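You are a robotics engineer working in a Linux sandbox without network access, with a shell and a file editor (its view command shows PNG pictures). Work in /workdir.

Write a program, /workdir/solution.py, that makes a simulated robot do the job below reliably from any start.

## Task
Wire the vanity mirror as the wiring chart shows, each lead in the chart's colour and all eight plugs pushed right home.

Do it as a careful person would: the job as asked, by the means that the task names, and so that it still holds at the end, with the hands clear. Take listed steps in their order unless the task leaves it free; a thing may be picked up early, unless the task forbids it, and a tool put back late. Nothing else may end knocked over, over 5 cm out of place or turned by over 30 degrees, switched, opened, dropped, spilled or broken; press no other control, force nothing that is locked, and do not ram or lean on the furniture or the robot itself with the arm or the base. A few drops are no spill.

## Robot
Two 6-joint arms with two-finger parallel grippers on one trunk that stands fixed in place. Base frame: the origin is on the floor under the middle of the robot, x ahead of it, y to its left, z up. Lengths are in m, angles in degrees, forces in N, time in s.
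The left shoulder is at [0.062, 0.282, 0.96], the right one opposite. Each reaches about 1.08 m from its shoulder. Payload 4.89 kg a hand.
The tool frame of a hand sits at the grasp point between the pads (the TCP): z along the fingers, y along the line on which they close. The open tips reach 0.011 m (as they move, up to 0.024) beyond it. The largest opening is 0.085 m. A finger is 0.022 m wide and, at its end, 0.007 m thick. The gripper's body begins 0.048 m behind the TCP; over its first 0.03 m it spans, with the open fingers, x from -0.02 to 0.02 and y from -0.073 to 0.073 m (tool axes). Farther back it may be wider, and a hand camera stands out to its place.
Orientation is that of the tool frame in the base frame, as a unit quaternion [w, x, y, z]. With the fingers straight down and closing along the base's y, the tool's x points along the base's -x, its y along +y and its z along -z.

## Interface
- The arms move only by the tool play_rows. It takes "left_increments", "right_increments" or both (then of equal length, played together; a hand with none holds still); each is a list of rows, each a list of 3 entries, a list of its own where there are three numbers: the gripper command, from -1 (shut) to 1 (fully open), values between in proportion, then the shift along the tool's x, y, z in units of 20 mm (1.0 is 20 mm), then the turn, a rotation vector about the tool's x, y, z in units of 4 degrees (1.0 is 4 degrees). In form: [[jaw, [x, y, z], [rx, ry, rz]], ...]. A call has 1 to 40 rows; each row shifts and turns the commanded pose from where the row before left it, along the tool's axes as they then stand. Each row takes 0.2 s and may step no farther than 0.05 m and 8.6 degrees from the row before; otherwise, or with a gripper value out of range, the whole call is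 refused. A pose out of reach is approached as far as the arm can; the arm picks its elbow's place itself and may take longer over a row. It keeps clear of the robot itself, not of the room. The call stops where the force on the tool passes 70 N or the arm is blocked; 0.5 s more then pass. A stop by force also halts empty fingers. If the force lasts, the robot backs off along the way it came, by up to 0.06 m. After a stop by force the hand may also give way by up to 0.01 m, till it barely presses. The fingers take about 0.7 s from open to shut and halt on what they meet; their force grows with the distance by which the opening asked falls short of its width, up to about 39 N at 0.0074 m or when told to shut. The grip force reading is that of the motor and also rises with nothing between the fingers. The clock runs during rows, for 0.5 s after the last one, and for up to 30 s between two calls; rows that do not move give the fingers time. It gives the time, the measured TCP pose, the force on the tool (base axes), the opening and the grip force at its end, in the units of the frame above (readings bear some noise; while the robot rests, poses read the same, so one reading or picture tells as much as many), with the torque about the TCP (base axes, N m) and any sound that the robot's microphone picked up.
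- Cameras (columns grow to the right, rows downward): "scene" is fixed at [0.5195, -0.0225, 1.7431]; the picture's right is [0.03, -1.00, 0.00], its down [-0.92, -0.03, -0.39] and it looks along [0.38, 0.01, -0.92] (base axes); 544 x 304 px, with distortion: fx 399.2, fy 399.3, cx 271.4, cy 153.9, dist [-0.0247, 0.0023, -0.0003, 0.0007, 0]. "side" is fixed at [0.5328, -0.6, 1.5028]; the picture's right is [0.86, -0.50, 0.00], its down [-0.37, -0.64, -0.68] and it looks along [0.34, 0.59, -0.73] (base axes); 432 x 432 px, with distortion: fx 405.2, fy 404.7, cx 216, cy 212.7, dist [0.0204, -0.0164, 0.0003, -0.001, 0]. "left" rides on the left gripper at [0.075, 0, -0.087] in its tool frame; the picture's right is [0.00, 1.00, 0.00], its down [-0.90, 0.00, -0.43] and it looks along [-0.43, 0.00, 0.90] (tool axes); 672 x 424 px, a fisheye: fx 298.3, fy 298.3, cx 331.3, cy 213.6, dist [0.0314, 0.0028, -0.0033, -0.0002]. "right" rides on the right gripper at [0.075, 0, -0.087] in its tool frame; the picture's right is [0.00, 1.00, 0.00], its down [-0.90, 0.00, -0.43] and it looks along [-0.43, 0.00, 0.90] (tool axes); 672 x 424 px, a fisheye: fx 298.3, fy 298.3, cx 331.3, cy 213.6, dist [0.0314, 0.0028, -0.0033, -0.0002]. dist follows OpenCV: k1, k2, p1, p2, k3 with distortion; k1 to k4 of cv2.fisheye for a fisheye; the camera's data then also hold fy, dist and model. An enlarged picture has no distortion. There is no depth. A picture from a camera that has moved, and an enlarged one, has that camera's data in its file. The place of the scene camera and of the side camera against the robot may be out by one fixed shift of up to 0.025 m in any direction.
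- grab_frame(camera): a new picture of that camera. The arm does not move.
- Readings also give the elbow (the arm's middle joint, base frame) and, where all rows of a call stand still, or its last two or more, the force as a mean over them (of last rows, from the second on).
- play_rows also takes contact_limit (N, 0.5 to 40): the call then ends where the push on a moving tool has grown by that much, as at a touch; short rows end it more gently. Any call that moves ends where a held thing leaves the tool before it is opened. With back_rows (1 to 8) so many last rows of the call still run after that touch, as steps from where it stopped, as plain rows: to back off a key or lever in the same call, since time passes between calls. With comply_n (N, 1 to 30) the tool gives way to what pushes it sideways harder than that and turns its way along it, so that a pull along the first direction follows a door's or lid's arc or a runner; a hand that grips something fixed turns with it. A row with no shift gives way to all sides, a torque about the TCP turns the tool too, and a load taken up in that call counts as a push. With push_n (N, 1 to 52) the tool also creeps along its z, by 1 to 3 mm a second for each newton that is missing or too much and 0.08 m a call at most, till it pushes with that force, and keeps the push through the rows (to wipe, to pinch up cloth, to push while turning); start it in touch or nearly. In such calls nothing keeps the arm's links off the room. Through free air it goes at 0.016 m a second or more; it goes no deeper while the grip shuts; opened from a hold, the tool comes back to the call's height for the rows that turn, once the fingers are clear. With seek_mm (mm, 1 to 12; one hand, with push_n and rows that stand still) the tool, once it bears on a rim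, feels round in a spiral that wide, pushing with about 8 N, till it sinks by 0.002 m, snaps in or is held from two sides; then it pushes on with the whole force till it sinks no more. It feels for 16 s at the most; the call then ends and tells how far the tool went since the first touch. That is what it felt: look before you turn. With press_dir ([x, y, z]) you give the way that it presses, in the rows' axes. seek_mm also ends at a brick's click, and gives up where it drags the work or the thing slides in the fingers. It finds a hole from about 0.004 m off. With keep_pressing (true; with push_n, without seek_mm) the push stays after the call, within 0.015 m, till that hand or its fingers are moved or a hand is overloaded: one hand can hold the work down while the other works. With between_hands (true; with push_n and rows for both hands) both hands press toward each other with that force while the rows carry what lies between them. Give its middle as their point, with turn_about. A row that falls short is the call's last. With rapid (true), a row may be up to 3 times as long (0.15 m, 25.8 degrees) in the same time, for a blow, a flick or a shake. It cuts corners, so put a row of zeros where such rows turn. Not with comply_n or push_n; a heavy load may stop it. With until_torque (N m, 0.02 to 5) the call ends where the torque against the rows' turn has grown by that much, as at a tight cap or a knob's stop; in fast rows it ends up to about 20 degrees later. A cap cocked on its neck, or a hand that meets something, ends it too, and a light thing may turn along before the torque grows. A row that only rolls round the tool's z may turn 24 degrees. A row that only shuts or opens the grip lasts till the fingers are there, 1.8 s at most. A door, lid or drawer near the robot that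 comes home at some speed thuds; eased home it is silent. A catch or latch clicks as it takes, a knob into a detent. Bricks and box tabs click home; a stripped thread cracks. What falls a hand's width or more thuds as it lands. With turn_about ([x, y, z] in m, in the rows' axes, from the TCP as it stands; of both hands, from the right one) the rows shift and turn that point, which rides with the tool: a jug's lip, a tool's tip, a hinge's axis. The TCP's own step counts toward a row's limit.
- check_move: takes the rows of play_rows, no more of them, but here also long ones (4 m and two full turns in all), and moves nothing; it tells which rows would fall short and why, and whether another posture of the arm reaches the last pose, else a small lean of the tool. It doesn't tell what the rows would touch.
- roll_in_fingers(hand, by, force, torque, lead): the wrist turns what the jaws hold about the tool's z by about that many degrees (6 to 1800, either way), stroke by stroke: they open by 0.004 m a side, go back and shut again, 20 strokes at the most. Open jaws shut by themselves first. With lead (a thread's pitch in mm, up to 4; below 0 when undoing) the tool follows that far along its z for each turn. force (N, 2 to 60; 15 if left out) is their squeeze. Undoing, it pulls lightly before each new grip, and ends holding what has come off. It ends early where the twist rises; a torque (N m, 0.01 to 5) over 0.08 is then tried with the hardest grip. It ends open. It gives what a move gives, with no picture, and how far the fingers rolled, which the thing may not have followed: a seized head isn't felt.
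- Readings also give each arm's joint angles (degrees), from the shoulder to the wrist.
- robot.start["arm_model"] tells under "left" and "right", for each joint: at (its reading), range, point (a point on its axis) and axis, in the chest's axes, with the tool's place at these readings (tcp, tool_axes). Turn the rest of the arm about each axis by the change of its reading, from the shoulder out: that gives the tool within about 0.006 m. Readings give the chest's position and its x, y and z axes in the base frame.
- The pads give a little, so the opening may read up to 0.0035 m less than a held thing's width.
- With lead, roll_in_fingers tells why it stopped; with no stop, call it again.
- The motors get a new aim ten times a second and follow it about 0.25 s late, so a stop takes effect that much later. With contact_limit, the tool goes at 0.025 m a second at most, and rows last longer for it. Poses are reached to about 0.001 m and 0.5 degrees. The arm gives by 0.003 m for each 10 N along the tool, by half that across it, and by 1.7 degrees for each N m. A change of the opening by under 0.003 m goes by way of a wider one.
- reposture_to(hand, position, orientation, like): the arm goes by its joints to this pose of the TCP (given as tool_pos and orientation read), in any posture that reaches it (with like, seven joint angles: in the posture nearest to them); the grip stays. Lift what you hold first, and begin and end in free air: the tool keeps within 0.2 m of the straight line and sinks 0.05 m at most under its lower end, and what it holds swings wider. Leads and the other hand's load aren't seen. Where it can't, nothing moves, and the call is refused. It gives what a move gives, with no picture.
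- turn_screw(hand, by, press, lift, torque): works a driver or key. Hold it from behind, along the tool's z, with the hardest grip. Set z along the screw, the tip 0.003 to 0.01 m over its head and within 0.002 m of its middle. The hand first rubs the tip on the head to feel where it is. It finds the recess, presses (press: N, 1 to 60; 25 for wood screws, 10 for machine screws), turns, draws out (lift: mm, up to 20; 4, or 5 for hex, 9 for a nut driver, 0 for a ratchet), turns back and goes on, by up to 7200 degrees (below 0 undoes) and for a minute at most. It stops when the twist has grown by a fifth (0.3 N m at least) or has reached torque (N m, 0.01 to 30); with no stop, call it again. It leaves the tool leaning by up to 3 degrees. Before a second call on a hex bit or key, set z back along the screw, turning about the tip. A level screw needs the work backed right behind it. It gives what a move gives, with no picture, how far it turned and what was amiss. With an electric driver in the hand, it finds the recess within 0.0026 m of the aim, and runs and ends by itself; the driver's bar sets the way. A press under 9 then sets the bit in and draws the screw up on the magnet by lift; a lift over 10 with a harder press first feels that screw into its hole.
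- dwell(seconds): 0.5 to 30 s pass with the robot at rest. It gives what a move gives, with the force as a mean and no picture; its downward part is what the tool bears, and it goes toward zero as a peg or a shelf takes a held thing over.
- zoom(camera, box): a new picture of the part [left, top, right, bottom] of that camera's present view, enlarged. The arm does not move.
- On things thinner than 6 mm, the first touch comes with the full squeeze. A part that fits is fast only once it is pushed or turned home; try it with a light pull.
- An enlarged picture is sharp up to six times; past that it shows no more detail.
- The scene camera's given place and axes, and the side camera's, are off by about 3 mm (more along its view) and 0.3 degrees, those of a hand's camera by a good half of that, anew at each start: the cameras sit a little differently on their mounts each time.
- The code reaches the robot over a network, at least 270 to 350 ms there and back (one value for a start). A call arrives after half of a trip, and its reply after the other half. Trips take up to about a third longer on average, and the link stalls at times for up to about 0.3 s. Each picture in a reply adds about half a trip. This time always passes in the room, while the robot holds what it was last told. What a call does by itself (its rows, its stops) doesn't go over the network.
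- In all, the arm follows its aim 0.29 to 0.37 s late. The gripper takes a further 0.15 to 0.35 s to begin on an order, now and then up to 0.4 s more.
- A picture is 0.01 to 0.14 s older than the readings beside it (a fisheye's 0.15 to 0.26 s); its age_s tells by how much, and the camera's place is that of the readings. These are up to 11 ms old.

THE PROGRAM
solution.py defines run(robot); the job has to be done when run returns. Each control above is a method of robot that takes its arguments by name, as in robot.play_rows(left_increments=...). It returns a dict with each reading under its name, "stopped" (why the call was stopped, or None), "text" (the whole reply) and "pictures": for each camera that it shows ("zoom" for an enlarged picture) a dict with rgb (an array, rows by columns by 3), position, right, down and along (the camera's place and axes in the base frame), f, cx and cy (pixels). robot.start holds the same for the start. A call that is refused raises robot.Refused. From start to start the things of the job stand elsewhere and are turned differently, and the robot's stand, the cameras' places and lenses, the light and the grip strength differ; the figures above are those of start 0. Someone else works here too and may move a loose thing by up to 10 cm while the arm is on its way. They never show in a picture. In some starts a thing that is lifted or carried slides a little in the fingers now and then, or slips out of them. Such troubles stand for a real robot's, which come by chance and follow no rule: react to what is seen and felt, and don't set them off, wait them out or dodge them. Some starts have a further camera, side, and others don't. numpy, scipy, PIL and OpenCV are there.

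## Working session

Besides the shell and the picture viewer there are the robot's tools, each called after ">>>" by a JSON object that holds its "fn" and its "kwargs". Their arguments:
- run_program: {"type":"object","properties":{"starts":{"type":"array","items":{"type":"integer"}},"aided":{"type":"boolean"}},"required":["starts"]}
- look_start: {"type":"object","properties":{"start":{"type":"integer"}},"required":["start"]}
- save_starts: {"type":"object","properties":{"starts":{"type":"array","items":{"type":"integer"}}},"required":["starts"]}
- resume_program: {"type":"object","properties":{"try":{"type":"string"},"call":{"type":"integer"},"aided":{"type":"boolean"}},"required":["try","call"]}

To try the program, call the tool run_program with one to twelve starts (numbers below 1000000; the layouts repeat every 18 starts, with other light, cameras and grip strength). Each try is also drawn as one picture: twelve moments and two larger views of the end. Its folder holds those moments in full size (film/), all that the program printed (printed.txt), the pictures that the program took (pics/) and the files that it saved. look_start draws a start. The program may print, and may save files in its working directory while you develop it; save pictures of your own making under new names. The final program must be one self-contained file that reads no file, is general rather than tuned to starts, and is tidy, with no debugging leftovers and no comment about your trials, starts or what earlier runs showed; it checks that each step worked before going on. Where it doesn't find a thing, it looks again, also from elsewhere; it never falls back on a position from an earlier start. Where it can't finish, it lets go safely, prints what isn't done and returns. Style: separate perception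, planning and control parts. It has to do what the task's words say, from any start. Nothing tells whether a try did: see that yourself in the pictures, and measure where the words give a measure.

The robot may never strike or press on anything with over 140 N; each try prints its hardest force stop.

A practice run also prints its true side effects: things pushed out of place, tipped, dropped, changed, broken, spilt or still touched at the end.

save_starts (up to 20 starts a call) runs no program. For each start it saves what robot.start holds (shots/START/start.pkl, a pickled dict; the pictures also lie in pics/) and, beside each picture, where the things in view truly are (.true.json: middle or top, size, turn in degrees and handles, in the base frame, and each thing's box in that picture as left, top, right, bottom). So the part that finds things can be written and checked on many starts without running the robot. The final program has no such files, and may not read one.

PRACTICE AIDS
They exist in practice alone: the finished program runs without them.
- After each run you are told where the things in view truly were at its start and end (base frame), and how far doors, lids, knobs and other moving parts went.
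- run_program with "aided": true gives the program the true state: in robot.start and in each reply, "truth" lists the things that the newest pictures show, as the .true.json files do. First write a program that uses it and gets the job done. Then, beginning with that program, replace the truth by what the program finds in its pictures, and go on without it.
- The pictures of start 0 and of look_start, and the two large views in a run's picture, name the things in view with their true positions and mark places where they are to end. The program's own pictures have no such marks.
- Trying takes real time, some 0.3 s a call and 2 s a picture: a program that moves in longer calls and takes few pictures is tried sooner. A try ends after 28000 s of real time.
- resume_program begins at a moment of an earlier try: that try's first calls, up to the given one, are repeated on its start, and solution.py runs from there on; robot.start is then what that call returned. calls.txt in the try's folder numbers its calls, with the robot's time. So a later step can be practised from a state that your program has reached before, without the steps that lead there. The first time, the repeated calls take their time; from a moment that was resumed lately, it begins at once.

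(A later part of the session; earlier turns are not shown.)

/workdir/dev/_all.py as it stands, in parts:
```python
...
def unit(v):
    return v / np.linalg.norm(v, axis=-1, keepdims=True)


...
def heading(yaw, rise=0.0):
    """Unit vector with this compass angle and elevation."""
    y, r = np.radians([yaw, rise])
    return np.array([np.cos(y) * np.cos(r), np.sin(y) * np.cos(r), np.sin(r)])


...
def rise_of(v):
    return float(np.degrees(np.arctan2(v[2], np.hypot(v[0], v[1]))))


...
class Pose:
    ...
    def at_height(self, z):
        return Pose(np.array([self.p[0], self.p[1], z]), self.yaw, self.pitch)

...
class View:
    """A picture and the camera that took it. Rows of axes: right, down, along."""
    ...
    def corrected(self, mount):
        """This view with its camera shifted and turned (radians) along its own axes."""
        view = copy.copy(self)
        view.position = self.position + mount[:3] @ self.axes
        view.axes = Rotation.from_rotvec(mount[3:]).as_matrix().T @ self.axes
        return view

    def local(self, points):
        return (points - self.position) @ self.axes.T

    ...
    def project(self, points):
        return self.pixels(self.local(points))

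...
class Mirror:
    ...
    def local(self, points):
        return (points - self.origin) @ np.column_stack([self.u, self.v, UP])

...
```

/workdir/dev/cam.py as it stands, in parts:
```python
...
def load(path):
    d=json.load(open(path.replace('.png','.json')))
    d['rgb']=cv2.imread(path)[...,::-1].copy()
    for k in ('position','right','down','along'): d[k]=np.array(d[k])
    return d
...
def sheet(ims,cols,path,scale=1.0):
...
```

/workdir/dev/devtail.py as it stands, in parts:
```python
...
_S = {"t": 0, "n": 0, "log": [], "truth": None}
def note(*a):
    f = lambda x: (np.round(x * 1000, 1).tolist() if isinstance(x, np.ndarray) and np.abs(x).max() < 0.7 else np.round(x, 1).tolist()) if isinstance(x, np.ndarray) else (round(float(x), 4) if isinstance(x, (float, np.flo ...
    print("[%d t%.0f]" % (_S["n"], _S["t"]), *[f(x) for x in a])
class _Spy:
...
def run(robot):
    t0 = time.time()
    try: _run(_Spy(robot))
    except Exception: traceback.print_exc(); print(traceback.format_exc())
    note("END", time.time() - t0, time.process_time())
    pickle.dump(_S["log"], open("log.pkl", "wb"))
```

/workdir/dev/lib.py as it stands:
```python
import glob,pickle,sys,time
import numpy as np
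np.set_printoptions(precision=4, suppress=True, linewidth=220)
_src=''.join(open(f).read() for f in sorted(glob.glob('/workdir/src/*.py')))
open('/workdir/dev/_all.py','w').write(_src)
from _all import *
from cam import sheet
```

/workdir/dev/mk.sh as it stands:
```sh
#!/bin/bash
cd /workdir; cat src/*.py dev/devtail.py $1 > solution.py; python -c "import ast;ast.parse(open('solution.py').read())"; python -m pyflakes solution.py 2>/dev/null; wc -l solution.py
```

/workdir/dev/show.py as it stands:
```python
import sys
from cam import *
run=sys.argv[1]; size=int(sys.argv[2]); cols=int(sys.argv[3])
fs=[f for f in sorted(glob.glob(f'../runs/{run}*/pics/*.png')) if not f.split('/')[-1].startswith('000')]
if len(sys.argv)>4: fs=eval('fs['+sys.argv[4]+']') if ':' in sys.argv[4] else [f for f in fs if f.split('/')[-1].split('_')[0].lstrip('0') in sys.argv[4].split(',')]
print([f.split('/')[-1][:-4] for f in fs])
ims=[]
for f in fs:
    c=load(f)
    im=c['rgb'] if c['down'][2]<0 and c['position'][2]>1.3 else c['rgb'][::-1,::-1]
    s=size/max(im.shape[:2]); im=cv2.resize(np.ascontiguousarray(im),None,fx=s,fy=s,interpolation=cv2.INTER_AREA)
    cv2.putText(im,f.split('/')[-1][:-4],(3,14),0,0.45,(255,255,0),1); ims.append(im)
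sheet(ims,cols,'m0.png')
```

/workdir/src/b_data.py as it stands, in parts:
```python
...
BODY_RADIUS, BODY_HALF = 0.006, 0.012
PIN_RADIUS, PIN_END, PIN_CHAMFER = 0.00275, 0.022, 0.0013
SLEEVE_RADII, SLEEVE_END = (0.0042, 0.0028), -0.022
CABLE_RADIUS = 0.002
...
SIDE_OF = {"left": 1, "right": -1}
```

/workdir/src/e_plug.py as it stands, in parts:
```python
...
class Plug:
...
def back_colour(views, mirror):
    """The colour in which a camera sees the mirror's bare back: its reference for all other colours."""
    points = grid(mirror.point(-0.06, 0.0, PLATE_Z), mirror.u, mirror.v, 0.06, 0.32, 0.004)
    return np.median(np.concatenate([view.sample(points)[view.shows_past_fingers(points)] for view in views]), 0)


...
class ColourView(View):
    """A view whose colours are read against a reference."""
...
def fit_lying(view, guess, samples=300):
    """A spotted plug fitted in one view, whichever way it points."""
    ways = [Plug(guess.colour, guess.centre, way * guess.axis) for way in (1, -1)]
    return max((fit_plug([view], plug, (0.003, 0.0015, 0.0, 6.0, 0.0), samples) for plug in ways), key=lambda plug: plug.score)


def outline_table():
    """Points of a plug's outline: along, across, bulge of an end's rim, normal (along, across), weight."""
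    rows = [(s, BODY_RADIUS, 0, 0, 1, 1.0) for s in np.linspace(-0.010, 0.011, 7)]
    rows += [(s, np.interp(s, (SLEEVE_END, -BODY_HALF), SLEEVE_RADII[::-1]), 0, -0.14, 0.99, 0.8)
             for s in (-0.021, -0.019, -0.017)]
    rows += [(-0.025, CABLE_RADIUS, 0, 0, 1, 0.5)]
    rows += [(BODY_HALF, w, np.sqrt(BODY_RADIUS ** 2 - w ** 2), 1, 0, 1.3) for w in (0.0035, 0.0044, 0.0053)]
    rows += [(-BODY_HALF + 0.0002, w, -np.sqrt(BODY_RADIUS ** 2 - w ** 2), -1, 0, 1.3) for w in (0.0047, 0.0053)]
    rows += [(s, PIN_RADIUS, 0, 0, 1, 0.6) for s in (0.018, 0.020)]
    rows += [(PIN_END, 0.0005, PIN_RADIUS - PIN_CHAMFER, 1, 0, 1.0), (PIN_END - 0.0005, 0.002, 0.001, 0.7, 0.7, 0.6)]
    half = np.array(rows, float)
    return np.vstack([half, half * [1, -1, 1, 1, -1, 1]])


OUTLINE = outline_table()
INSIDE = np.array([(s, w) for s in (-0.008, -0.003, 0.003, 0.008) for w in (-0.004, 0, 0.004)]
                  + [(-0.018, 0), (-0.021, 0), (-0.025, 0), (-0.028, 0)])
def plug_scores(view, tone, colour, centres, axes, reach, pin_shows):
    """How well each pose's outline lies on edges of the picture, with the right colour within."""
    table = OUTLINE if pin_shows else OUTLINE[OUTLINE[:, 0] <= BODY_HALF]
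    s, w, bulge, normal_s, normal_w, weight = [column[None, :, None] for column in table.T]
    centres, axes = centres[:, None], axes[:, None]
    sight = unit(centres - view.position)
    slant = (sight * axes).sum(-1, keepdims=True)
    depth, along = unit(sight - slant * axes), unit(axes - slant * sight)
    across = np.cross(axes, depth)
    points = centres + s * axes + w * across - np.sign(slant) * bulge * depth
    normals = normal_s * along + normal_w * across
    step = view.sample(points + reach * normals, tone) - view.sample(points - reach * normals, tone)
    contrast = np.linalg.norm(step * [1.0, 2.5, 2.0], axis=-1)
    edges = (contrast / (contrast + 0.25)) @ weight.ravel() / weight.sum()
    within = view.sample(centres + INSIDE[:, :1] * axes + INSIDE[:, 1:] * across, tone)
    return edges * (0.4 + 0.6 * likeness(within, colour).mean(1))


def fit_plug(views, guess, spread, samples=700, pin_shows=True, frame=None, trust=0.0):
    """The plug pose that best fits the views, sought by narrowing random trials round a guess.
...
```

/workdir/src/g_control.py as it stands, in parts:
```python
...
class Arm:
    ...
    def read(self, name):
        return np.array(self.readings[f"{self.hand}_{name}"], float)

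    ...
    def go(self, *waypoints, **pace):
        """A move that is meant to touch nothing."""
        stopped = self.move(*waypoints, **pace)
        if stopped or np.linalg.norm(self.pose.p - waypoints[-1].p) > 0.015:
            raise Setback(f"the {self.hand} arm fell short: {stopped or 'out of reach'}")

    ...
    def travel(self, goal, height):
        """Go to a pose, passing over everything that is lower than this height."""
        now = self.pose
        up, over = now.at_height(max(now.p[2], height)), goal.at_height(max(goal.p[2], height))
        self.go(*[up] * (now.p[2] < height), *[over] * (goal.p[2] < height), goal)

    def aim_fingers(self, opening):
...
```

>>> {"fn": "run_program", "kwargs": {"starts": [0,1,2,10], "aided": true}}

```text
start 0: the program ran to its end; ended at 0 s after 0 calls; force stops 0; side effects: none; picture: runs/011_start0/film.png
truly, at the start (base frame, m): black lead middle [0.833, 0.355, 0.746]; black plug middle [0.693, 0.36, 0.749], turned -92.0 degrees; black plug middle [0.974, 0.349, 0.749], turned -92.0 degrees; white lead middle [0.863, 0.285, 0.746]; white plug middle [0.688, 0.293, 0.749], turned -93.0 degrees; white plug middle [1.039, 0.277, 0.749], turned -93.0 degrees; red lead middle [0.843, -0.385, 0.746]; red plug middle [0.703, -0.375, 0.749], turned -94.0 degrees; red plug middle [0.984, -0.395, 0.749], turned -94.0 degrees; white lead middle [0.866, -0.32, 0.746]; white plug middle [0.69, -0.32, 0.749], turned -90.0 degrees; white plug middle [1.041, -0.319, 0.749], turned -90.0 degrees
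truly, at the end (base frame, m): black lead middle [0.833, 0.355, 0.746]; black plug middle [0.693, 0.36, 0.749], turned -92.0 degrees; black plug middle [0.974, 0.349, 0.749], turned -92.0 degrees; white lead middle [0.863, 0.285, 0.746]; white plug middle [0.688, 0.293, 0.749], turned -93.0 degrees; white plug middle [1.039, 0.277, 0.749], turned -93.0 degrees; red lead middle [0.843, -0.385, 0.746]; red plug middle [0.703, -0.375, 0.749], turned -94.0 degrees; red plug middle [0.984, -0.395, 0.749], turned -94.0 degrees; white lead middle [0.866, -0.32, 0.746]; white plug middle [0.69, -0.32, 0.749], turned -90.0 degrees; white plug middle [1.041, -0.319, 0.749], turned -90.0 degrees
Traceback (most recent call last):
  File "solution.py", line 1115, in run
    try: _run(_Spy(robot))
         ~~~~^^^^^^^^^^^^^
  File "solution.py", line 1082, in run
    job.wire()
    ~~~~~~~~^^
  File "solution.py", line 1066, in wire
    self.locate_mirror()
    ~~~~~~~~~~~~~~~~~~^^
  File "solution.py", line 882, in locate_mirror
    arm.travel(Pose(np.array([x, y + 0.22 * arm.side, z]), 0.0, 25.0), self.clear_height)
    ~~~~~~~~~~^^^^^^^^^^^^^^^^^^^^^^^^^^^^^^^^^^^^^^^^^^^^^^^^^^^^^^^^^^^^^^^^^^^^^^^^^^^
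  File "solution.py", line 805, in travel
    self.go(*[up] * (now.p[2] < height), *[over] * (goal.p[2] < height), goal)
             ~~~~~^~~~~~~~~~~~~~~~~~~~~
TypeError: can't multiply sequence by non-int of type 'numpy.bool'
Traceback (most recent call last):
  File "solution.py", line 1115, in run
    try: _run(_Spy(robot))
         ~~~~^^^^^^^^^^^^^
  File "solution.py", line 1082, in run
    job.wire()
    ~~~~~~~~^^
  File "solution.py", line 1066, in wire
    self.locate_mirror()
    ~~~~~~~~~~~~~~~~~~^^
  File "solution.py", line 882, in locate_mirror
    arm.travel(Pose(np.array([x, y + 0.22 * arm.side, z]), 0.0, 25.0), self.clear_height)
    ~~~~~~~~~~^^^^^^^^^^^^^^^^^^^^^^^^^^^^^^^^^^^^^^^^^^^^^^^^^^^^^^^^^^^^^^^^^^^^^^^^^^^
  File "solution.py", line 805, in travel
    self.go(*[up] * (now.p[2] < height), *[over] * (goal.p[2] < height), goal)
             ~~~~~^~~~~~~~~~~~~~~~~~~~~
TypeError: can't multiply sequence by non-int of type 'numpy.bool'

[0 t0] END 0.0034 0.7015

start 1: the program ran to its end; ended at 0 s after 0 calls; force stops 0; side effects: none; picture: runs/011_start1/film.png
truly, at the start (base frame, m): black lead middle [0.807, 0.309, 0.746]; black plug middle [0.666, 0.309, 0.749], turned -90.0 degrees; black plug middle [0.948, 0.309, 0.749], turned -90.0 degrees; white lead middle [0.819, 0.267, 0.746]; white plug middle [0.643, 0.273, 0.749], turned -92.0 degrees; white plug middle [0.994, 0.26, 0.749], turned -92.0 degrees; red lead middle [0.779, -0.358, 0.747]; red plug middle [0.643, -0.321, 0.749], turned -99.0 degrees; red plug middle [0.904, -0.419, 0.749], turned -120.0 degrees; white lead middle [0.824, -0.376, 0.746]; white plug middle [0.649, -0.381, 0.749], turned -91.0 degrees; white plug middle [0.999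, -0.358, 0.749], turned -85.0 degrees; vanity mirror back middle [0.817, -0.029, 0.77], turned -89.0 degrees
truly, at the end (base frame, m): black lead middle [0.807, 0.309, 0.746]; black plug middle [0.666, 0.309, 0.749], turned -90.0 degrees; black plug middle [0.948, 0.309, 0.749], turned -90.0 degrees; white lead middle [0.819, 0.267, 0.746]; white plug middle [0.643, 0.273, 0.749], turned -92.0 degrees; white plug middle [0.994, 0.26, 0.749], turned -92.0 degrees; red lead middle [0.779, -0.358, 0.747]; red plug middle [0.643, -0.321, 0.749], turned -99.0 degrees; red plug middle [0.904, -0.419, 0.749], turned -120.0 degrees; white lead middle [0.824, -0.376, 0.746]; white plug middle [0.649, -0.381, 0.749], turned -91.0 degrees; white plug middle [0.999, -0.358, 0.749], turned -85.0 degrees; vanity mirror back middle [0.817, -0.029, 0.77], turned -89.0 degrees
Traceback (most recent call last):
  File "solution.py", line 1115, in run
    try: _run(_Spy(robot))
         ~~~~^^^^^^^^^^^^^
  File "solution.py", line 1082, in run
    job.wire()
    ~~~~~~~~^^
  File "solution.py", line 1066, in wire
    self.locate_mirror()
    ~~~~~~~~~~~~~~~~~~^^
  File "solution.py", line 882, in locate_mirror
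    arm.travel(Pose(np.array([x, y + 0.22 * arm.side, z]), 0.0, 25.0), self.clear_height)
    ~~~~~~~~~~^^^^^^^^^^^^^^^^^^^^^^^^^^^^^^^^^^^^^^^^^^^^^^^^^^^^^^^^^^^^^^^^^^^^^^^^^^^
  File "solution.py", line 805, in travel
    self.go(*[up] * (now.p[2] < height), *[over] * (goal.p[2] < height), goal)
             ~~~~~^~~~~~~~~~~~~~~~~~~~~
TypeError: can't multiply sequence by non-int of type 'numpy.bool'
Traceback (most recent call last):
  File "solution.py", line 1115, in run
    try: _run(_Spy(robot))
         ~~~~^^^^^^^^^^^^^
  File "solution.py", line 1082, in run
    job.wire()
    ~~~~~~~~^^
  File "solution.py", line 1066, in wire
    self.locate_mirror()
    ~~~~~~~~~~~~~~~~~~^^
  File "solution.py", line 882, in locate_mirror
    arm.travel(Pose(np.array([x, y + 0.22 * arm.side, z]), 0.0, 25.0), self.clear_height)
    ~~~~~~~~~~^^^^^^^^^^^^^^^^^^^^^^^^^^^^^^^^^^^^^^^^^^^^^^^^^^^^^^^^^^^^^^^^^^^^^^^^^^^
  File "solution.py", line 805, in travel
    self.go(*[up] * (now.p[2] < height), *[over] * (goal.p[2] < height), goal)
             ~~~~~^~~~~~~~~~~~~~~~~~~~~
TypeError: can't multiply sequence by non-int of type 'numpy.bool'

[0 t0] END 0.0049 0.9258

start 2: the program ran to its end; ended at 0 s after 0 calls; force stops 0; side effects: none; picture: runs/011_start2/film.png
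truly, at the start (base frame, m): black lead middle [0.828, 0.396, 0.746]; black plug middle [0.688, 0.398, 0.749], turned -91.0 degrees; black plug middle [0.969, 0.394, 0.749], turned -91.0 degrees; white lead middle [0.815, 0.358, 0.746]; white plug middle [0.639, 0.355, 0.749], turned -89.0 degrees; white plug middle [0.991, 0.362, 0.749], turned -89.0 degrees; red lead middle [0.806, -0.33, 0.746]; red plug middle [0.666, -0.319, 0.749], turned -95.0 degrees; red plug middle [0.946, -0.341, 0.749], turned -95.0 degrees; white lead middle [0.815, -0.285, 0.746]; white plug middle [0.64, -0.271, 0.749], turned -94.0 degrees; white plug middle [0.99, -0.298, 0.749], turned -94.0 degrees; vanity mirror back middle [0.803, 0.041, 0.77], turned -90.0 degrees
truly, at the end (base frame, m): black lead middle [0.828, 0.396, 0.746]; black plug middle [0.688, 0.398, 0.749], turned -91.0 degrees; black plug middle [0.969, 0.394, 0.749], turned -91.0 degrees; white lead middle [0.815, 0.358, 0.746]; white plug middle [0.639, 0.355, 0.749], turned -89.0 degrees; white plug middle [0.991, 0.362, 0.749], turned -89.0 degrees; red lead middle [0.806, -0.33, 0.746]; red plug middle [0.666, -0.319, 0.749], turned -95.0 degrees; red plug middle [0.946, -0.341, 0.749], turned -95.0 degrees; white lead middle [0.815, -0.285, 0.746]; white plug middle [0.64, -0.271, 0.749], turned -94.0 degrees; white plug middle [0.99, -0.298, 0.749], turned -94.0 degrees; vanity mirror back middle [0.803, 0.041, 0.77], turned -90.0 degrees
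Traceback (most recent call last):
  File "solution.py", line 1115, in run
    try: _run(_Spy(robot))
         ~~~~^^^^^^^^^^^^^
  File "solution.py", line 1082, in run
    job.wire()
    ~~~~~~~~^^
  File "solution.py", line 1066, in wire
    self.locate_mirror()
    ~~~~~~~~~~~~~~~~~~^^
  File "solution.py", line 882, in locate_mirror
    arm.travel(Pose(np.array([x, y + 0.22 * arm.side, z]), 0.0, 25.0), self.clear_height)
    ~~~~~~~~~~^^^^^^^^^^^^^^^^^^^^^^^^^^^^^^^^^^^^^^^^^^^^^^^^^^^^^^^^^^^^^^^^^^^^^^^^^^^
  File "solution.py", line 805, in travel
    self.go(*[up] * (now.p[2] < height), *[over] * (goal.p[2] < height), goal)
             ~~~~~^~~~~~~~~~~~~~~~~~~~~
TypeError: can't multiply sequence by non-int of type 'numpy.bool'
Traceback (most recent call last):
  File "solution.py", line 1115, in run
    try: _run(_Spy(robot))
         ~~~~^^^^^^^^^^^^^
  File "solution.py", line 1082, in run
    job.wire()
    ~~~~~~~~^^
  File "solution.py", line 1066, in wire
    self.locate_mirror()
    ~~~~~~~~~~~~~~~~~~^^
  File "solution.py", line 882, in locate_mirror
    arm.travel(Pose(np.array([x, y + 0.22 * arm.side, z]), 0.0, 25.0), self.clear_height)
    ~~~~~~~~~~^^^^^^^^^^^^^^^^^^^^^^^^^^^^^^^^^^^^^^^^^^^^^^^^^^^^^^^^^^^^^^^^^^^^^^^^^^^
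  File "solution.py", line 805, in travel
    self.go(*[up] * (now.p[2] < height), *[over] * (goal.p[2] < height), goal)
             ~~~~~^~~~~~~~~~~~~~~~~~~~~
TypeError: can't multiply sequence by non-int of type 'numpy.bool'

[0 t0] END 0.0045 0.8412

start 10: the program ran to its end; ended at 0 s after 0 calls; force stops 0; side effects: none; picture: runs/011_start10/film.png
truly, at the start (base frame, m): black lead middle [0.817, 0.187, 0.746]; black plug middle [0.677, 0.183, 0.749], turned -89.0 degrees; black plug middle [0.958, 0.19, 0.749], turned -89.0 degrees; white lead middle [0.829, 0.125, 0.746]; white plug middle [0.654, 0.136, 0.749], turned -94.0 degrees; white plug middle [1.005, 0.113, 0.749], turned -94.0 degrees; red lead middle [0.826, -0.512, 0.746]; red plug middle [0.687, -0.536, 0.749], turned -80.0 degrees; red plug middle [0.965, -0.489, 0.749], turned -80.0 degrees; white lead middle [0.82, -0.455, 0.746]; white plug middle [0.644, -0.455, 0.749], turned -90.0 degrees; white plug middle [0.996, -0.455, 0.749], turned -90.0 degrees; vanity mirror back middle [0.803, -0.176, 0.77], turned -90.0 degrees
truly, at the end (base frame, m): black lead middle [0.817, 0.187, 0.746]; black plug middle [0.677, 0.183, 0.749], turned -89.0 degrees; black plug middle [0.958, 0.19, 0.749], turned -89.0 degrees; white lead middle [0.829, 0.125, 0.746]; white plug middle [0.654, 0.136, 0.749], turned -94.0 degrees; white plug middle [1.005, 0.113, 0.749], turned -94.0 degrees; red lead middle [0.826, -0.512, 0.746]; red plug middle [0.687, -0.536, 0.749], turned -80.0 degrees; red plug middle [0.965, -0.489, 0.749], turned -80.0 degrees; white lead middle [0.82, -0.455, 0.746]; white plug middle [0.644, -0.455, 0.749], turned -90.0 degrees;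 white plug middle [0.996, -0.455, 0.749], turned -90.0 degrees; vanity mirror back middle [0.803, -0.176, 0.77], turned -90.0 degrees
Traceback (most recent call last):
  File "solution.py", line 1115, in run
    try: _run(_Spy(robot))
         ~~~~^^^^^^^^^^^^^
  File "solution.py", line 1082, in run
    job.wire()
    ~~~~~~~~^^
  File "solution.py", line 1066, in wire
    self.locate_mirror()
    ~~~~~~~~~~~~~~~~~~^^
  File "solution.py", line 882, in locate_mirror
    arm.travel(Pose(np.array([x, y + 0.22 * arm.side, z]), 0.0, 25.0), self.clear_height)
    ~~~~~~~~~~^^^^^^^^^^^^^^^^^^^^^^^^^^^^^^^^^^^^^^^^^^^^^^^^^^^^^^^^^^^^^^^^^^^^^^^^^^^
  File "solution.py", line 805, in travel
    self.go(*[up] * (now.p[2] < height), *[over] * (goal.p[2] < height), goal)
             ~~~~~^~~~~~~~~~~~~~~~~~~~~
TypeError: can't multiply sequence by non-int of type 'numpy.bool'
Traceback (most recent call last):
  File "solution.py", line 1115, in run
    try: _run(_Spy(robot))
         ~~~~^^^^^^^^^^^^^
  File "solution.py", line 1082, in run
    job.wire()
    ~~~~~~~~^^
  File "solution.py", line 1066, in wire
    self.locate_mirror()
    ~~~~~~~~~~~~~~~~~~^^
  File "solution.py", line 882, in locate_mirror
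    arm.travel(Pose(np.array([x, y + 0.22 * arm.side, z]), 0.0, 25.0), self.clear_height)
    ~~~~~~~~~~^^^^^^^^^^^^^^^^^^^^^^^^^^^^^^^^^^^^^^^^^^^^^^^^^^^^^^^^^^^^^^^^^^^^^^^^^^^
  File "solution.py", line 805, in travel
    self.go(*[up] * (now.p[2] < height), *[over] * (goal.p[2] < height), goal)
             ~~~~~^~~~~~~~~~~~~~~~~~~~~
TypeError: can't multiply sequence by non-int of type 'numpy.bool'

[0 t0] END 0.0072 0.8007
```

```bash
cd /workdir/dev; python - <<'E'
p='../src/g_control.py'; s=open(p).read()
s=s.replace('''        now = self.pose
        up, over = now.at_height(max(now.p[2], height)), goal.at_height(max(goal.p[2], height))
        self.go(*[up] * (now.p[2] < height), *[over] * (goal.p[2] < height), goal)
''','''        self.go(*[end.at_height(height) for end in (self.pose, goal) if end.p[2] < height], goal)
''')
open(p,'w').write(s)
p='devtail.py'; s=open(p).read()
s=s.replace("traceback.print_exc(); print(traceback.format_exc())","print(traceback.format_exc()[-700:])")
s=s.replace('''    print("[%d t%.0f]" % (_S["n"], _S["t"]), *[f(x) for x in a])''','''    with open("notes.txt", "a") as o: _print("[%d t%.0f]" % (_S["n"], _S["t"]), *[f(x) for x in a], file=o)
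_print = print
def print(*a):
    note("PRINT", *a); _print(*a)''')
open(p,'w').write(s)
E
./mk.sh
```

```text
1119 solution.py
```

>>> {"fn": "run_program", "kwargs": {"starts": [0], "aided": true}}

```text
start 0: the program ran to its end; ended at 166 s after 71 calls; force stops 0; side effects: none; picture: runs/012_start0/film.png
truly, at the start (base frame, m): black lead middle [0.833, 0.355, 0.746]; black plug middle [0.693, 0.36, 0.749], turned -92.0 degrees; black plug middle [0.974, 0.349, 0.749], turned -92.0 degrees; white lead middle [0.863, 0.285, 0.746]; white plug middle [0.688, 0.293, 0.749], turned -93.0 degrees; white plug middle [1.039, 0.277, 0.749], turned -93.0 degrees; red lead middle [0.843, -0.385, 0.746]; red plug middle [0.703, -0.375, 0.749], turned -94.0 degrees; red plug middle [0.984, -0.395, 0.749], turned -94.0 degrees; white lead middle [0.866, -0.32, 0.746]; white plug middle [0.69, -0.32, 0.749], turned -90.0 degrees; white plug middle [1.041, -0.319, 0.749], turned -90.0 degrees
truly, at the end (base frame, m): black lead middle [0.733, 0.09, 0.76]; black plug middle [0.716, -0.049, 0.763], turned -6.0 degrees; black plug middle [0.756, 0.229, 0.763], turned -11.0 degrees; white lead middle [0.863, 0.284, 0.746]; white plug middle [0.688, 0.293, 0.749], turned -93.0 degrees; white plug middle [1.039, 0.277, 0.749], turned -93.0 degrees; red lead middle [0.843, -0.385, 0.746]; red plug middle [0.703, -0.375, 0.749], turned -94.0 degrees; red plug middle [0.984, -0.395, 0.749], turned -94.0 degrees; white lead middle [0.866, -0.32, 0.746]; white plug middle [0.69, -0.32, 0.749], turned -90.0 degrees; white plug middle [1.041, -0.319, 0.749], turned -90.0 degrees; vanity mirror back middle [0.865, -0.022, 0.77], turned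 -90.0 degrees
SWITCH IN: the left arm fell short: stopped in row 28 (left hand): the force on the tool changed by as much as was asked; the commanded pose now lies on the row's line, as far along as the tool got
SWITCH IN: the black plug cannot be taken where it lies
TILL] * 3)
    ~~~~~~~~~^^^^^^^^^^^^^^^^^^
  File "solution.py", line 767, in play
    self.readings = self.robot.play_rows(**{f"{self.hand}_increments": [[self.jaw, *step] for step in steps]}, **options)
                    ~~~~~~~~~~~~~~~~~~~~^^^^^^^^^^^^^^^^^^^^^^^^^^^^^^^^^^^^^^^^^^^^^^^^^^^^^^^^^^^^^^^^^^^^^^^^^^^^^^^^^
  File "solution.py", line 1100, in call
    r = getattr(s._r, name)(**k); _S["n"] += 1; _S["t"] = r.get("time_s", _S["t"])
    return self._answer()
           ~~~~~~~~~~~~^^
Refused: 1.004705882352941 is not a number from -1 to 1
```

```bash
cd /workdir/runs/012_start0; cat notes.txt | cut -c1-220 | head -20; cat calls.txt | cut -c1-200 | tail -32 | head -20; ls pics | tr '\n' ' '; cd ../../dev; python show.py 012 520 3 "15:"
```

```text
[33 t61] spot black [-118.6, 381.7, -25.5] 178.0698 0.569 0.6173
[34 t61] spot black [163.2, 372.1, -25.5] -2.4726 0.5556 0.6088
[38 t74] measured [-117.8, 381.6, -24.8] 179.1148 5.7806 0.5989 0.5912
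[38 t74] plan relay -0.8852 6.0 0.021
[47 t94] picked 0.0119 -0.0002 None
[57 t126] measured [-94.2, 189.1, -10.8] -108.5382 -3.3723 0.6571 0.6193
[57 t126] plan direct -108.5382 6.0 0.021
[64 t142] picked 0.0119 0.0004 None
[65 t154] PRINT SWITCH IN: the left arm fell short: stopped in row 28 (left hand): the force on the tool changed by as much as was asked; the commanded pose now lies on the row's line, as far along as the tool got
[70 t161] spot black [-59.1, 245.0, -25.5] 79.7455 0.6171 0.6868
[70 t161] PRINT SWITCH IN: the black plug cannot be taken where it lies
[70 t161] PRINT TILL] * 3)
    ~~~~~~~~~^^^^^^^^^^^^^^^^^^
  File "solution.py", line 767, in play
    self.readings = self.robot.play_rows(**{f"{self.hand}_increments": [[self.jaw, *step] for step in steps]}, **options)
                    ~~~~~~~~~~~~~~~~~~~~^^^^^^^^^^^^^^^^^^^^^^^^^^^^^^^^^^^^^^^^^^^^^^^^^^^^^^^^^^^^^^^^^^^^^^^^^^^^^^^^^
  File "solution.py", line 1100, in call
    r = getattr(s._r, name)(**k); _S["n"] += 1; _S["t"] = r.get("time_s", _S["t"])
    return self._answer()
39 77.3 s play_rows
40 80.0 s play_rows
41 81.6 s play_rows
42 83.3 s play_rows
43 85.0 s play_rows
44 87.9 s play_rows
45 89.5 s play_rows
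46 91.2 s play_rows
47 93.7 s play_rows
48 105.3 s play_rows
49 108.9 s play_rows
50 110.9 s play_rows
51 113.6 s play_rows
52 120.2 s play_rows
53 120.6 s zoom
54 123.8 s play_rows
55 124.3 s zoom
56 126.3 s play_rows
57 126.7 s zoom
58 129.9 s play_rows
000_left.json 000_left.png 000_right.json 000_right.png 000_scene.json 000_scene.png 000_side.json 000_side.png 003_left.json 003_left.png 004_right.json 004_right.png 009_zoom.json 009_zoom.png 011_zoom.json 011_zoom.png 014_zoom.json 014_zoom.png 016_zoom.json 016_zoom.png 019_zoom.json 019_zoom.png 021_zoom.json 021_zoom.png 025_zoom.json 025_zoom.png 028_zoom.json 028_zoom.png 030_zoom.json 030_zoom.png 033_zoom.json 033_zoom.png 035_zoom.json 035_zoom.png 038_zoom.json 038_zoom.png 041_zoom.json 041_zoom.png 042_zoom.json 042_zoom.png 043_zoom.json 043_zoom.png 046_zoom.json 046_zoom.png 049_zoom.json 049_zoom.png 070_zoom.json 070_zoom.png 072_zoom.json 072_zoom.png 074_zoom.json 074_zoom.png 089_zoom.json 089_zoom.png 090_zoom.json 090_zoom.png ['042_zoom', '043_zoom', '046_zoom', '049_zoom', '070_zoom', '072_zoom', '074_zoom', '089_zoom', '090_zoom']
```

View /workdir/dev/m0.png

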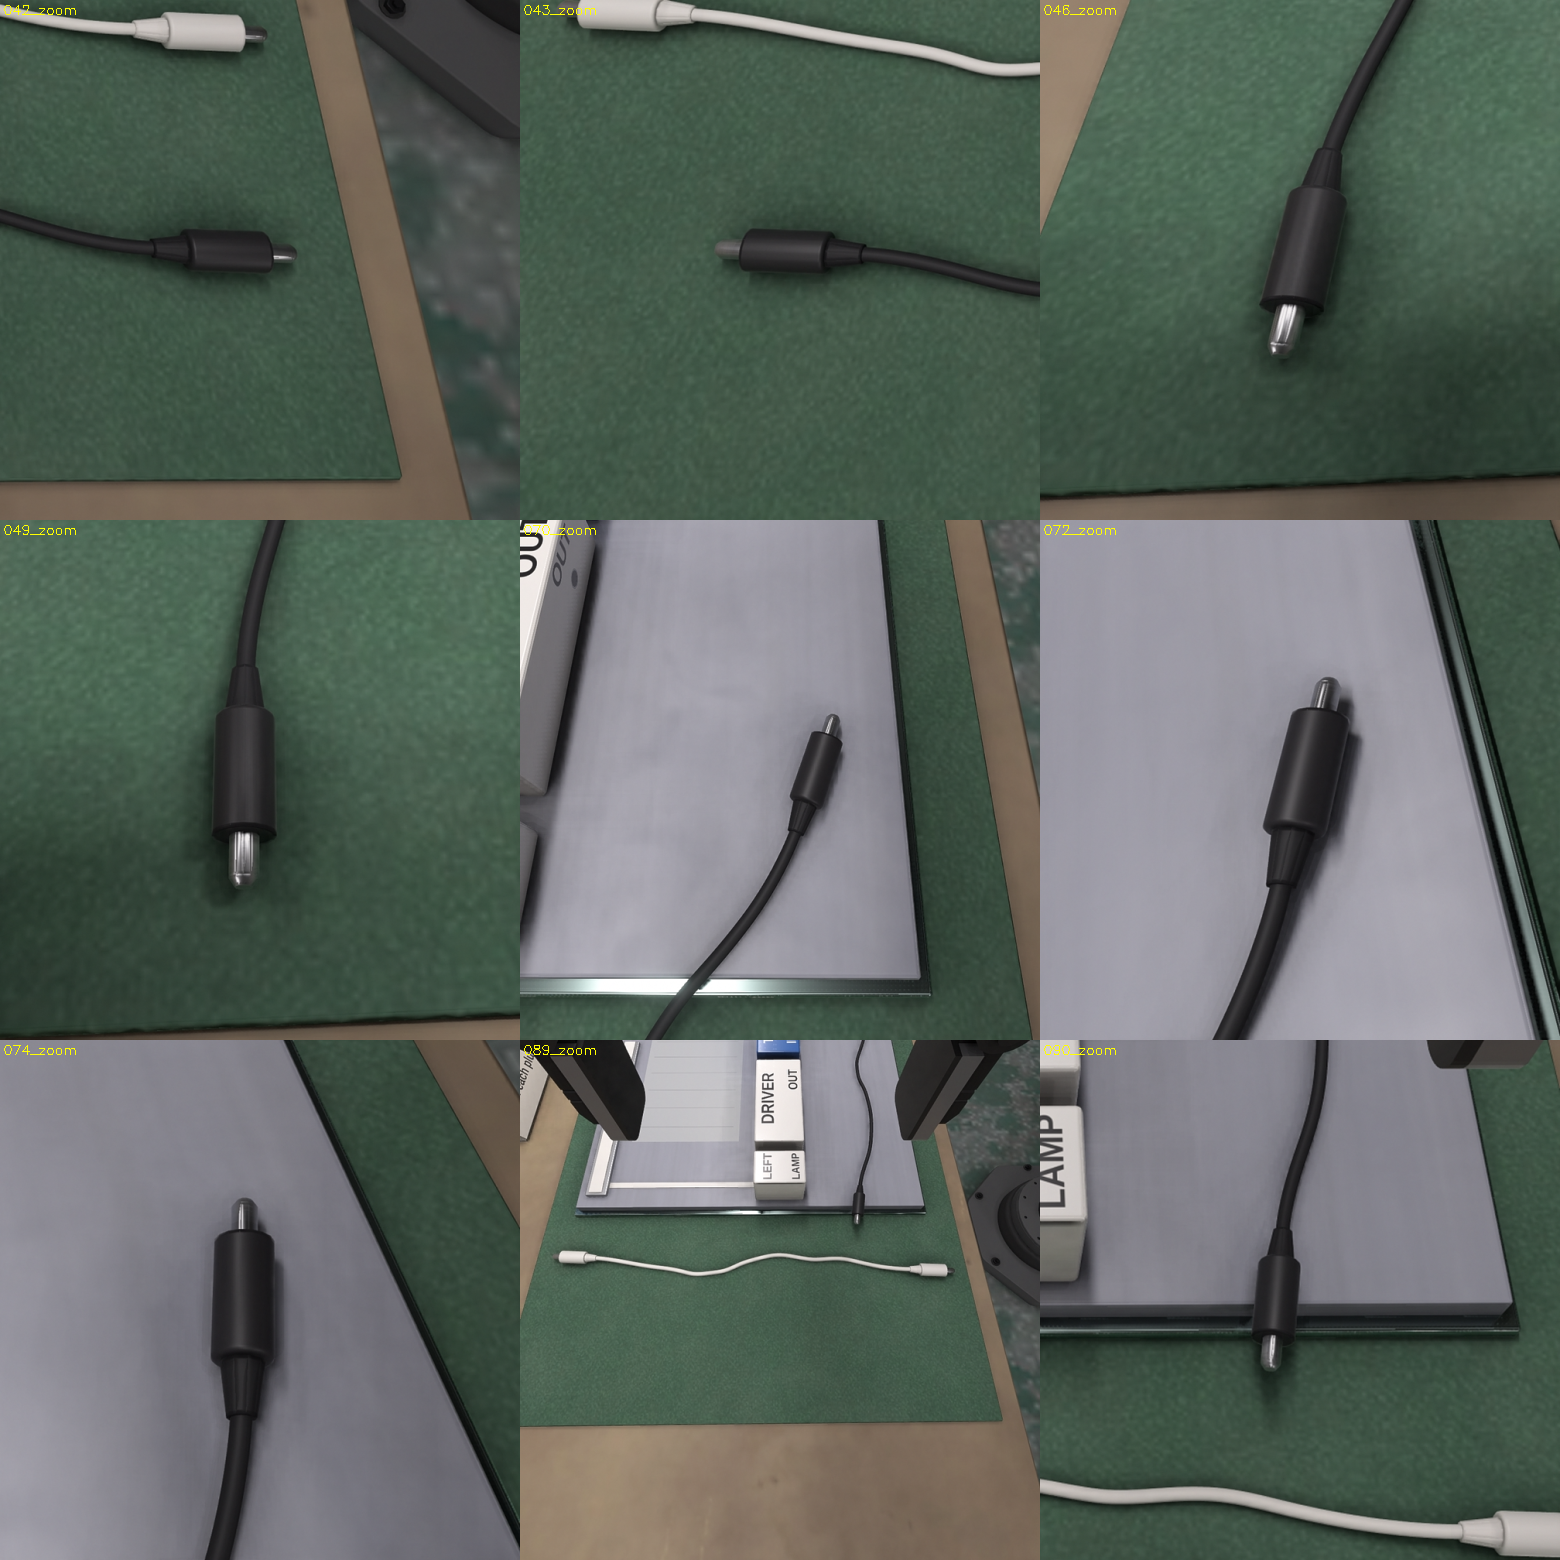

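```bash
cd /workdir/dev; python - <<'E'
p='../src/b_data.py'; s=open(p).read()
s=s.replace("PIN_RADIUS, PIN_END, PIN_CHAMFER = 0.00275, 0.022, 0.0013","PIN_RADIUS, PIN_END = 0.00275, 0.022")
open(p,'w').write(s)
p='../src/e_plug.py'; s=open(p).read()
a=s.index('def outline_table'); b=s.index('OUTLINE = ')
s=s[:a]+'''def outline_table():
    """Points of a plug's outline: along, across, bulge of a rim, bulge of the round tip, normal (along, across), weight."""
    rows = [(s, BODY_RADIUS, 0, 0, 0, 1, 1.0) for s in np.linspace(-0.010, 0.011, 7)]
    rows += [(s, np.interp(s, (SLEEVE_END, -BODY_HALF), SLEEVE_RADII[::-1]), 0, 0, -0.14, 0.99, 0.8)
             for s in (-0.021, -0.019, -0.017)]
    rows += [(-0.025, CABLE_RADIUS, 0, 0, 0, 1, 0.5)]
    rows += [(BODY_HALF, w, np.sqrt(BODY_RADIUS ** 2 - w ** 2), 0, 1, 0, 1.3) for w in (0.0035, 0.0044, 0.0053)]
    rows += [(-BODY_HALF + 0.0002, w, -np.sqrt(BODY_RADIUS ** 2 - w ** 2), 0, -1, 0, 1.3) for w in (0.0047, 0.0053)]
    rows += [(PIN_END - PIN_RADIUS, PIN_RADIUS * np.sin(a), 0, PIN_RADIUS * np.cos(a), np.cos(a), np.sin(a), 0.8)
             for a in np.radians([12, 45, 90])]
    rows += [(0.017, PIN_RADIUS, 0, 0, 0, 1, 0.6)]
    half = np.array(rows, float)
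    return np.vstack([half, half * [1, -1, 1, 1, 1, -1, 1]])


'''+s[b:]
s=s.replace("s, w, bulge, normal_s, normal_w, weight =","s, w, rim, tip, normal_s, normal_w, weight =")
s=s.replace("- np.sign(slant) * bulge * depth","- np.sign(slant) * rim * depth + tip * along")
open(p,'w').write(s)
E
cat >> lib.py <<'E'
import cv2,json
def runlog(run):
    d=glob.glob(f'/workdir/runs/{run}')[0]; log=pickle.load(open(d+'/log.pkl','rb'))
    fs=[f for f in sorted(glob.glob(d+'/pics/*.png'),key=lambda f:int(f.split('/')[-1].split('_')[0])) if not f.split('/')[-1].startswith('000')]
    assert len(fs)==len(log),(len(fs),len(log))
    for e,f in zip(log,fs): e['file']=f; e['id']=int(f.split('/')[-1].split('_')[0])
    return log
def eview(e):
    v=View(dict(e['pic'],rgb=cv2.imread(e['file'])[...,::-1].copy()))
    h=e['hand']
    return ColourView(v.corrected(e['mounts'][h]),e['refs'][h]) if h in e['refs'] else v
def draw(v,p,im=None,col=(0,255,255)):
    im=v.rgb.copy() if im is None else im
    s,w,rim,tip=[c[:,None] for c in OUTLINE.T[:4]]
    sight=unit(p.centre-v.position); sl=sight@p.axis; depth,along=unit(sight-sl*p.axis),unit(p.axis-sl*sight); ac=np.cross(p.axis,depth)
    for q in v.project(p.centre+s*p.axis+w*ac-np.sign(sl)*rim*depth+tip*along): cv2.circle(im,(int(round(q[0])),int(round(q[1]))),1,col,-1)
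    return im
def crop(v,im,c,half,size=400):
    q=v.project(c); h=half*v.focal[0]/v.local(c)[2]; k=size/2/h
    return cv2.warpAffine(im,np.array([[k,0,size/2-k*q[0]],[0,k,size/2-k*q[1]]]),(size,size))
E
cat > t5.py <<'E'
from lib import *
cal=pickle.load(open('cal.pkl','rb')); fs=[];ims=[]
for f,(o,yaw,mounts) in list(cal.items())[:6]:
    log=pickle.load(open(f,'rb')); m=Mirror(o,yaw)
    for h,s in SIDE_OF.items():
        ref=back_colour([View(e['pic']) for e in log if e['hand']==h and e['tag'] in('blue','outer')],m)
        cv=lambda e:ColourView(View(e['pic']).corrected(mounts[h]),ref)
        es=[e for e in log if e['hand']==h and e['tag']=='plug']
        for a,b in zip(es[::2],es[1::2]):
            va,vb=cv(a),cv(b)
            t=min([t for t in b['truth'] if 'plug' in t['name']],key=lambda t:np.linalg.norm(vb.project(np.array(t['centre']))-336))
            col=t['name'].split()[0]; c=np.array(t['centre'])
            p=fit_lying(vb,Plug(col,c,heading(t['yaw']+90)))
            p=fit_plug([va,vb],p,(0.002,0.0015,0.005,4,8))
            fs.append([*((p.centre-c)*1000),(p.yaw-t['yaw'])%180-90,rise_of(p.axis),p.score,('white','red','black').index(col)])
            if len(ims)<8: ims+=[crop(v,draw(v,p),p.centre,0.03) for v in (va,vb)]
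fs=np.array(fs)
for k in range(3): a=fs[fs[:,6]==k][:,:6]; print(np.round(a.mean(0),2),np.round(a.std(0),2))
sheet(ims,4,'m0.png')
E
time python t5.py
```

```text
[-0.23 -0.05  0.15  0.7  -2.11  0.76] [0.92 1.02 0.51 0.78 0.72 0.07]
[-0.16  0.43  0.48 -0.14 -2.51  0.85] [1.15 1.22 0.42 0.34 0.66 0.  ]
[-0.13  0.05  0.45  1.01 -1.83  0.63] [0.44 0.57 0.25 0.27 0.55 0.02]
real	0m12.919s
user	0m12.027s
sys	0m1.083s
```

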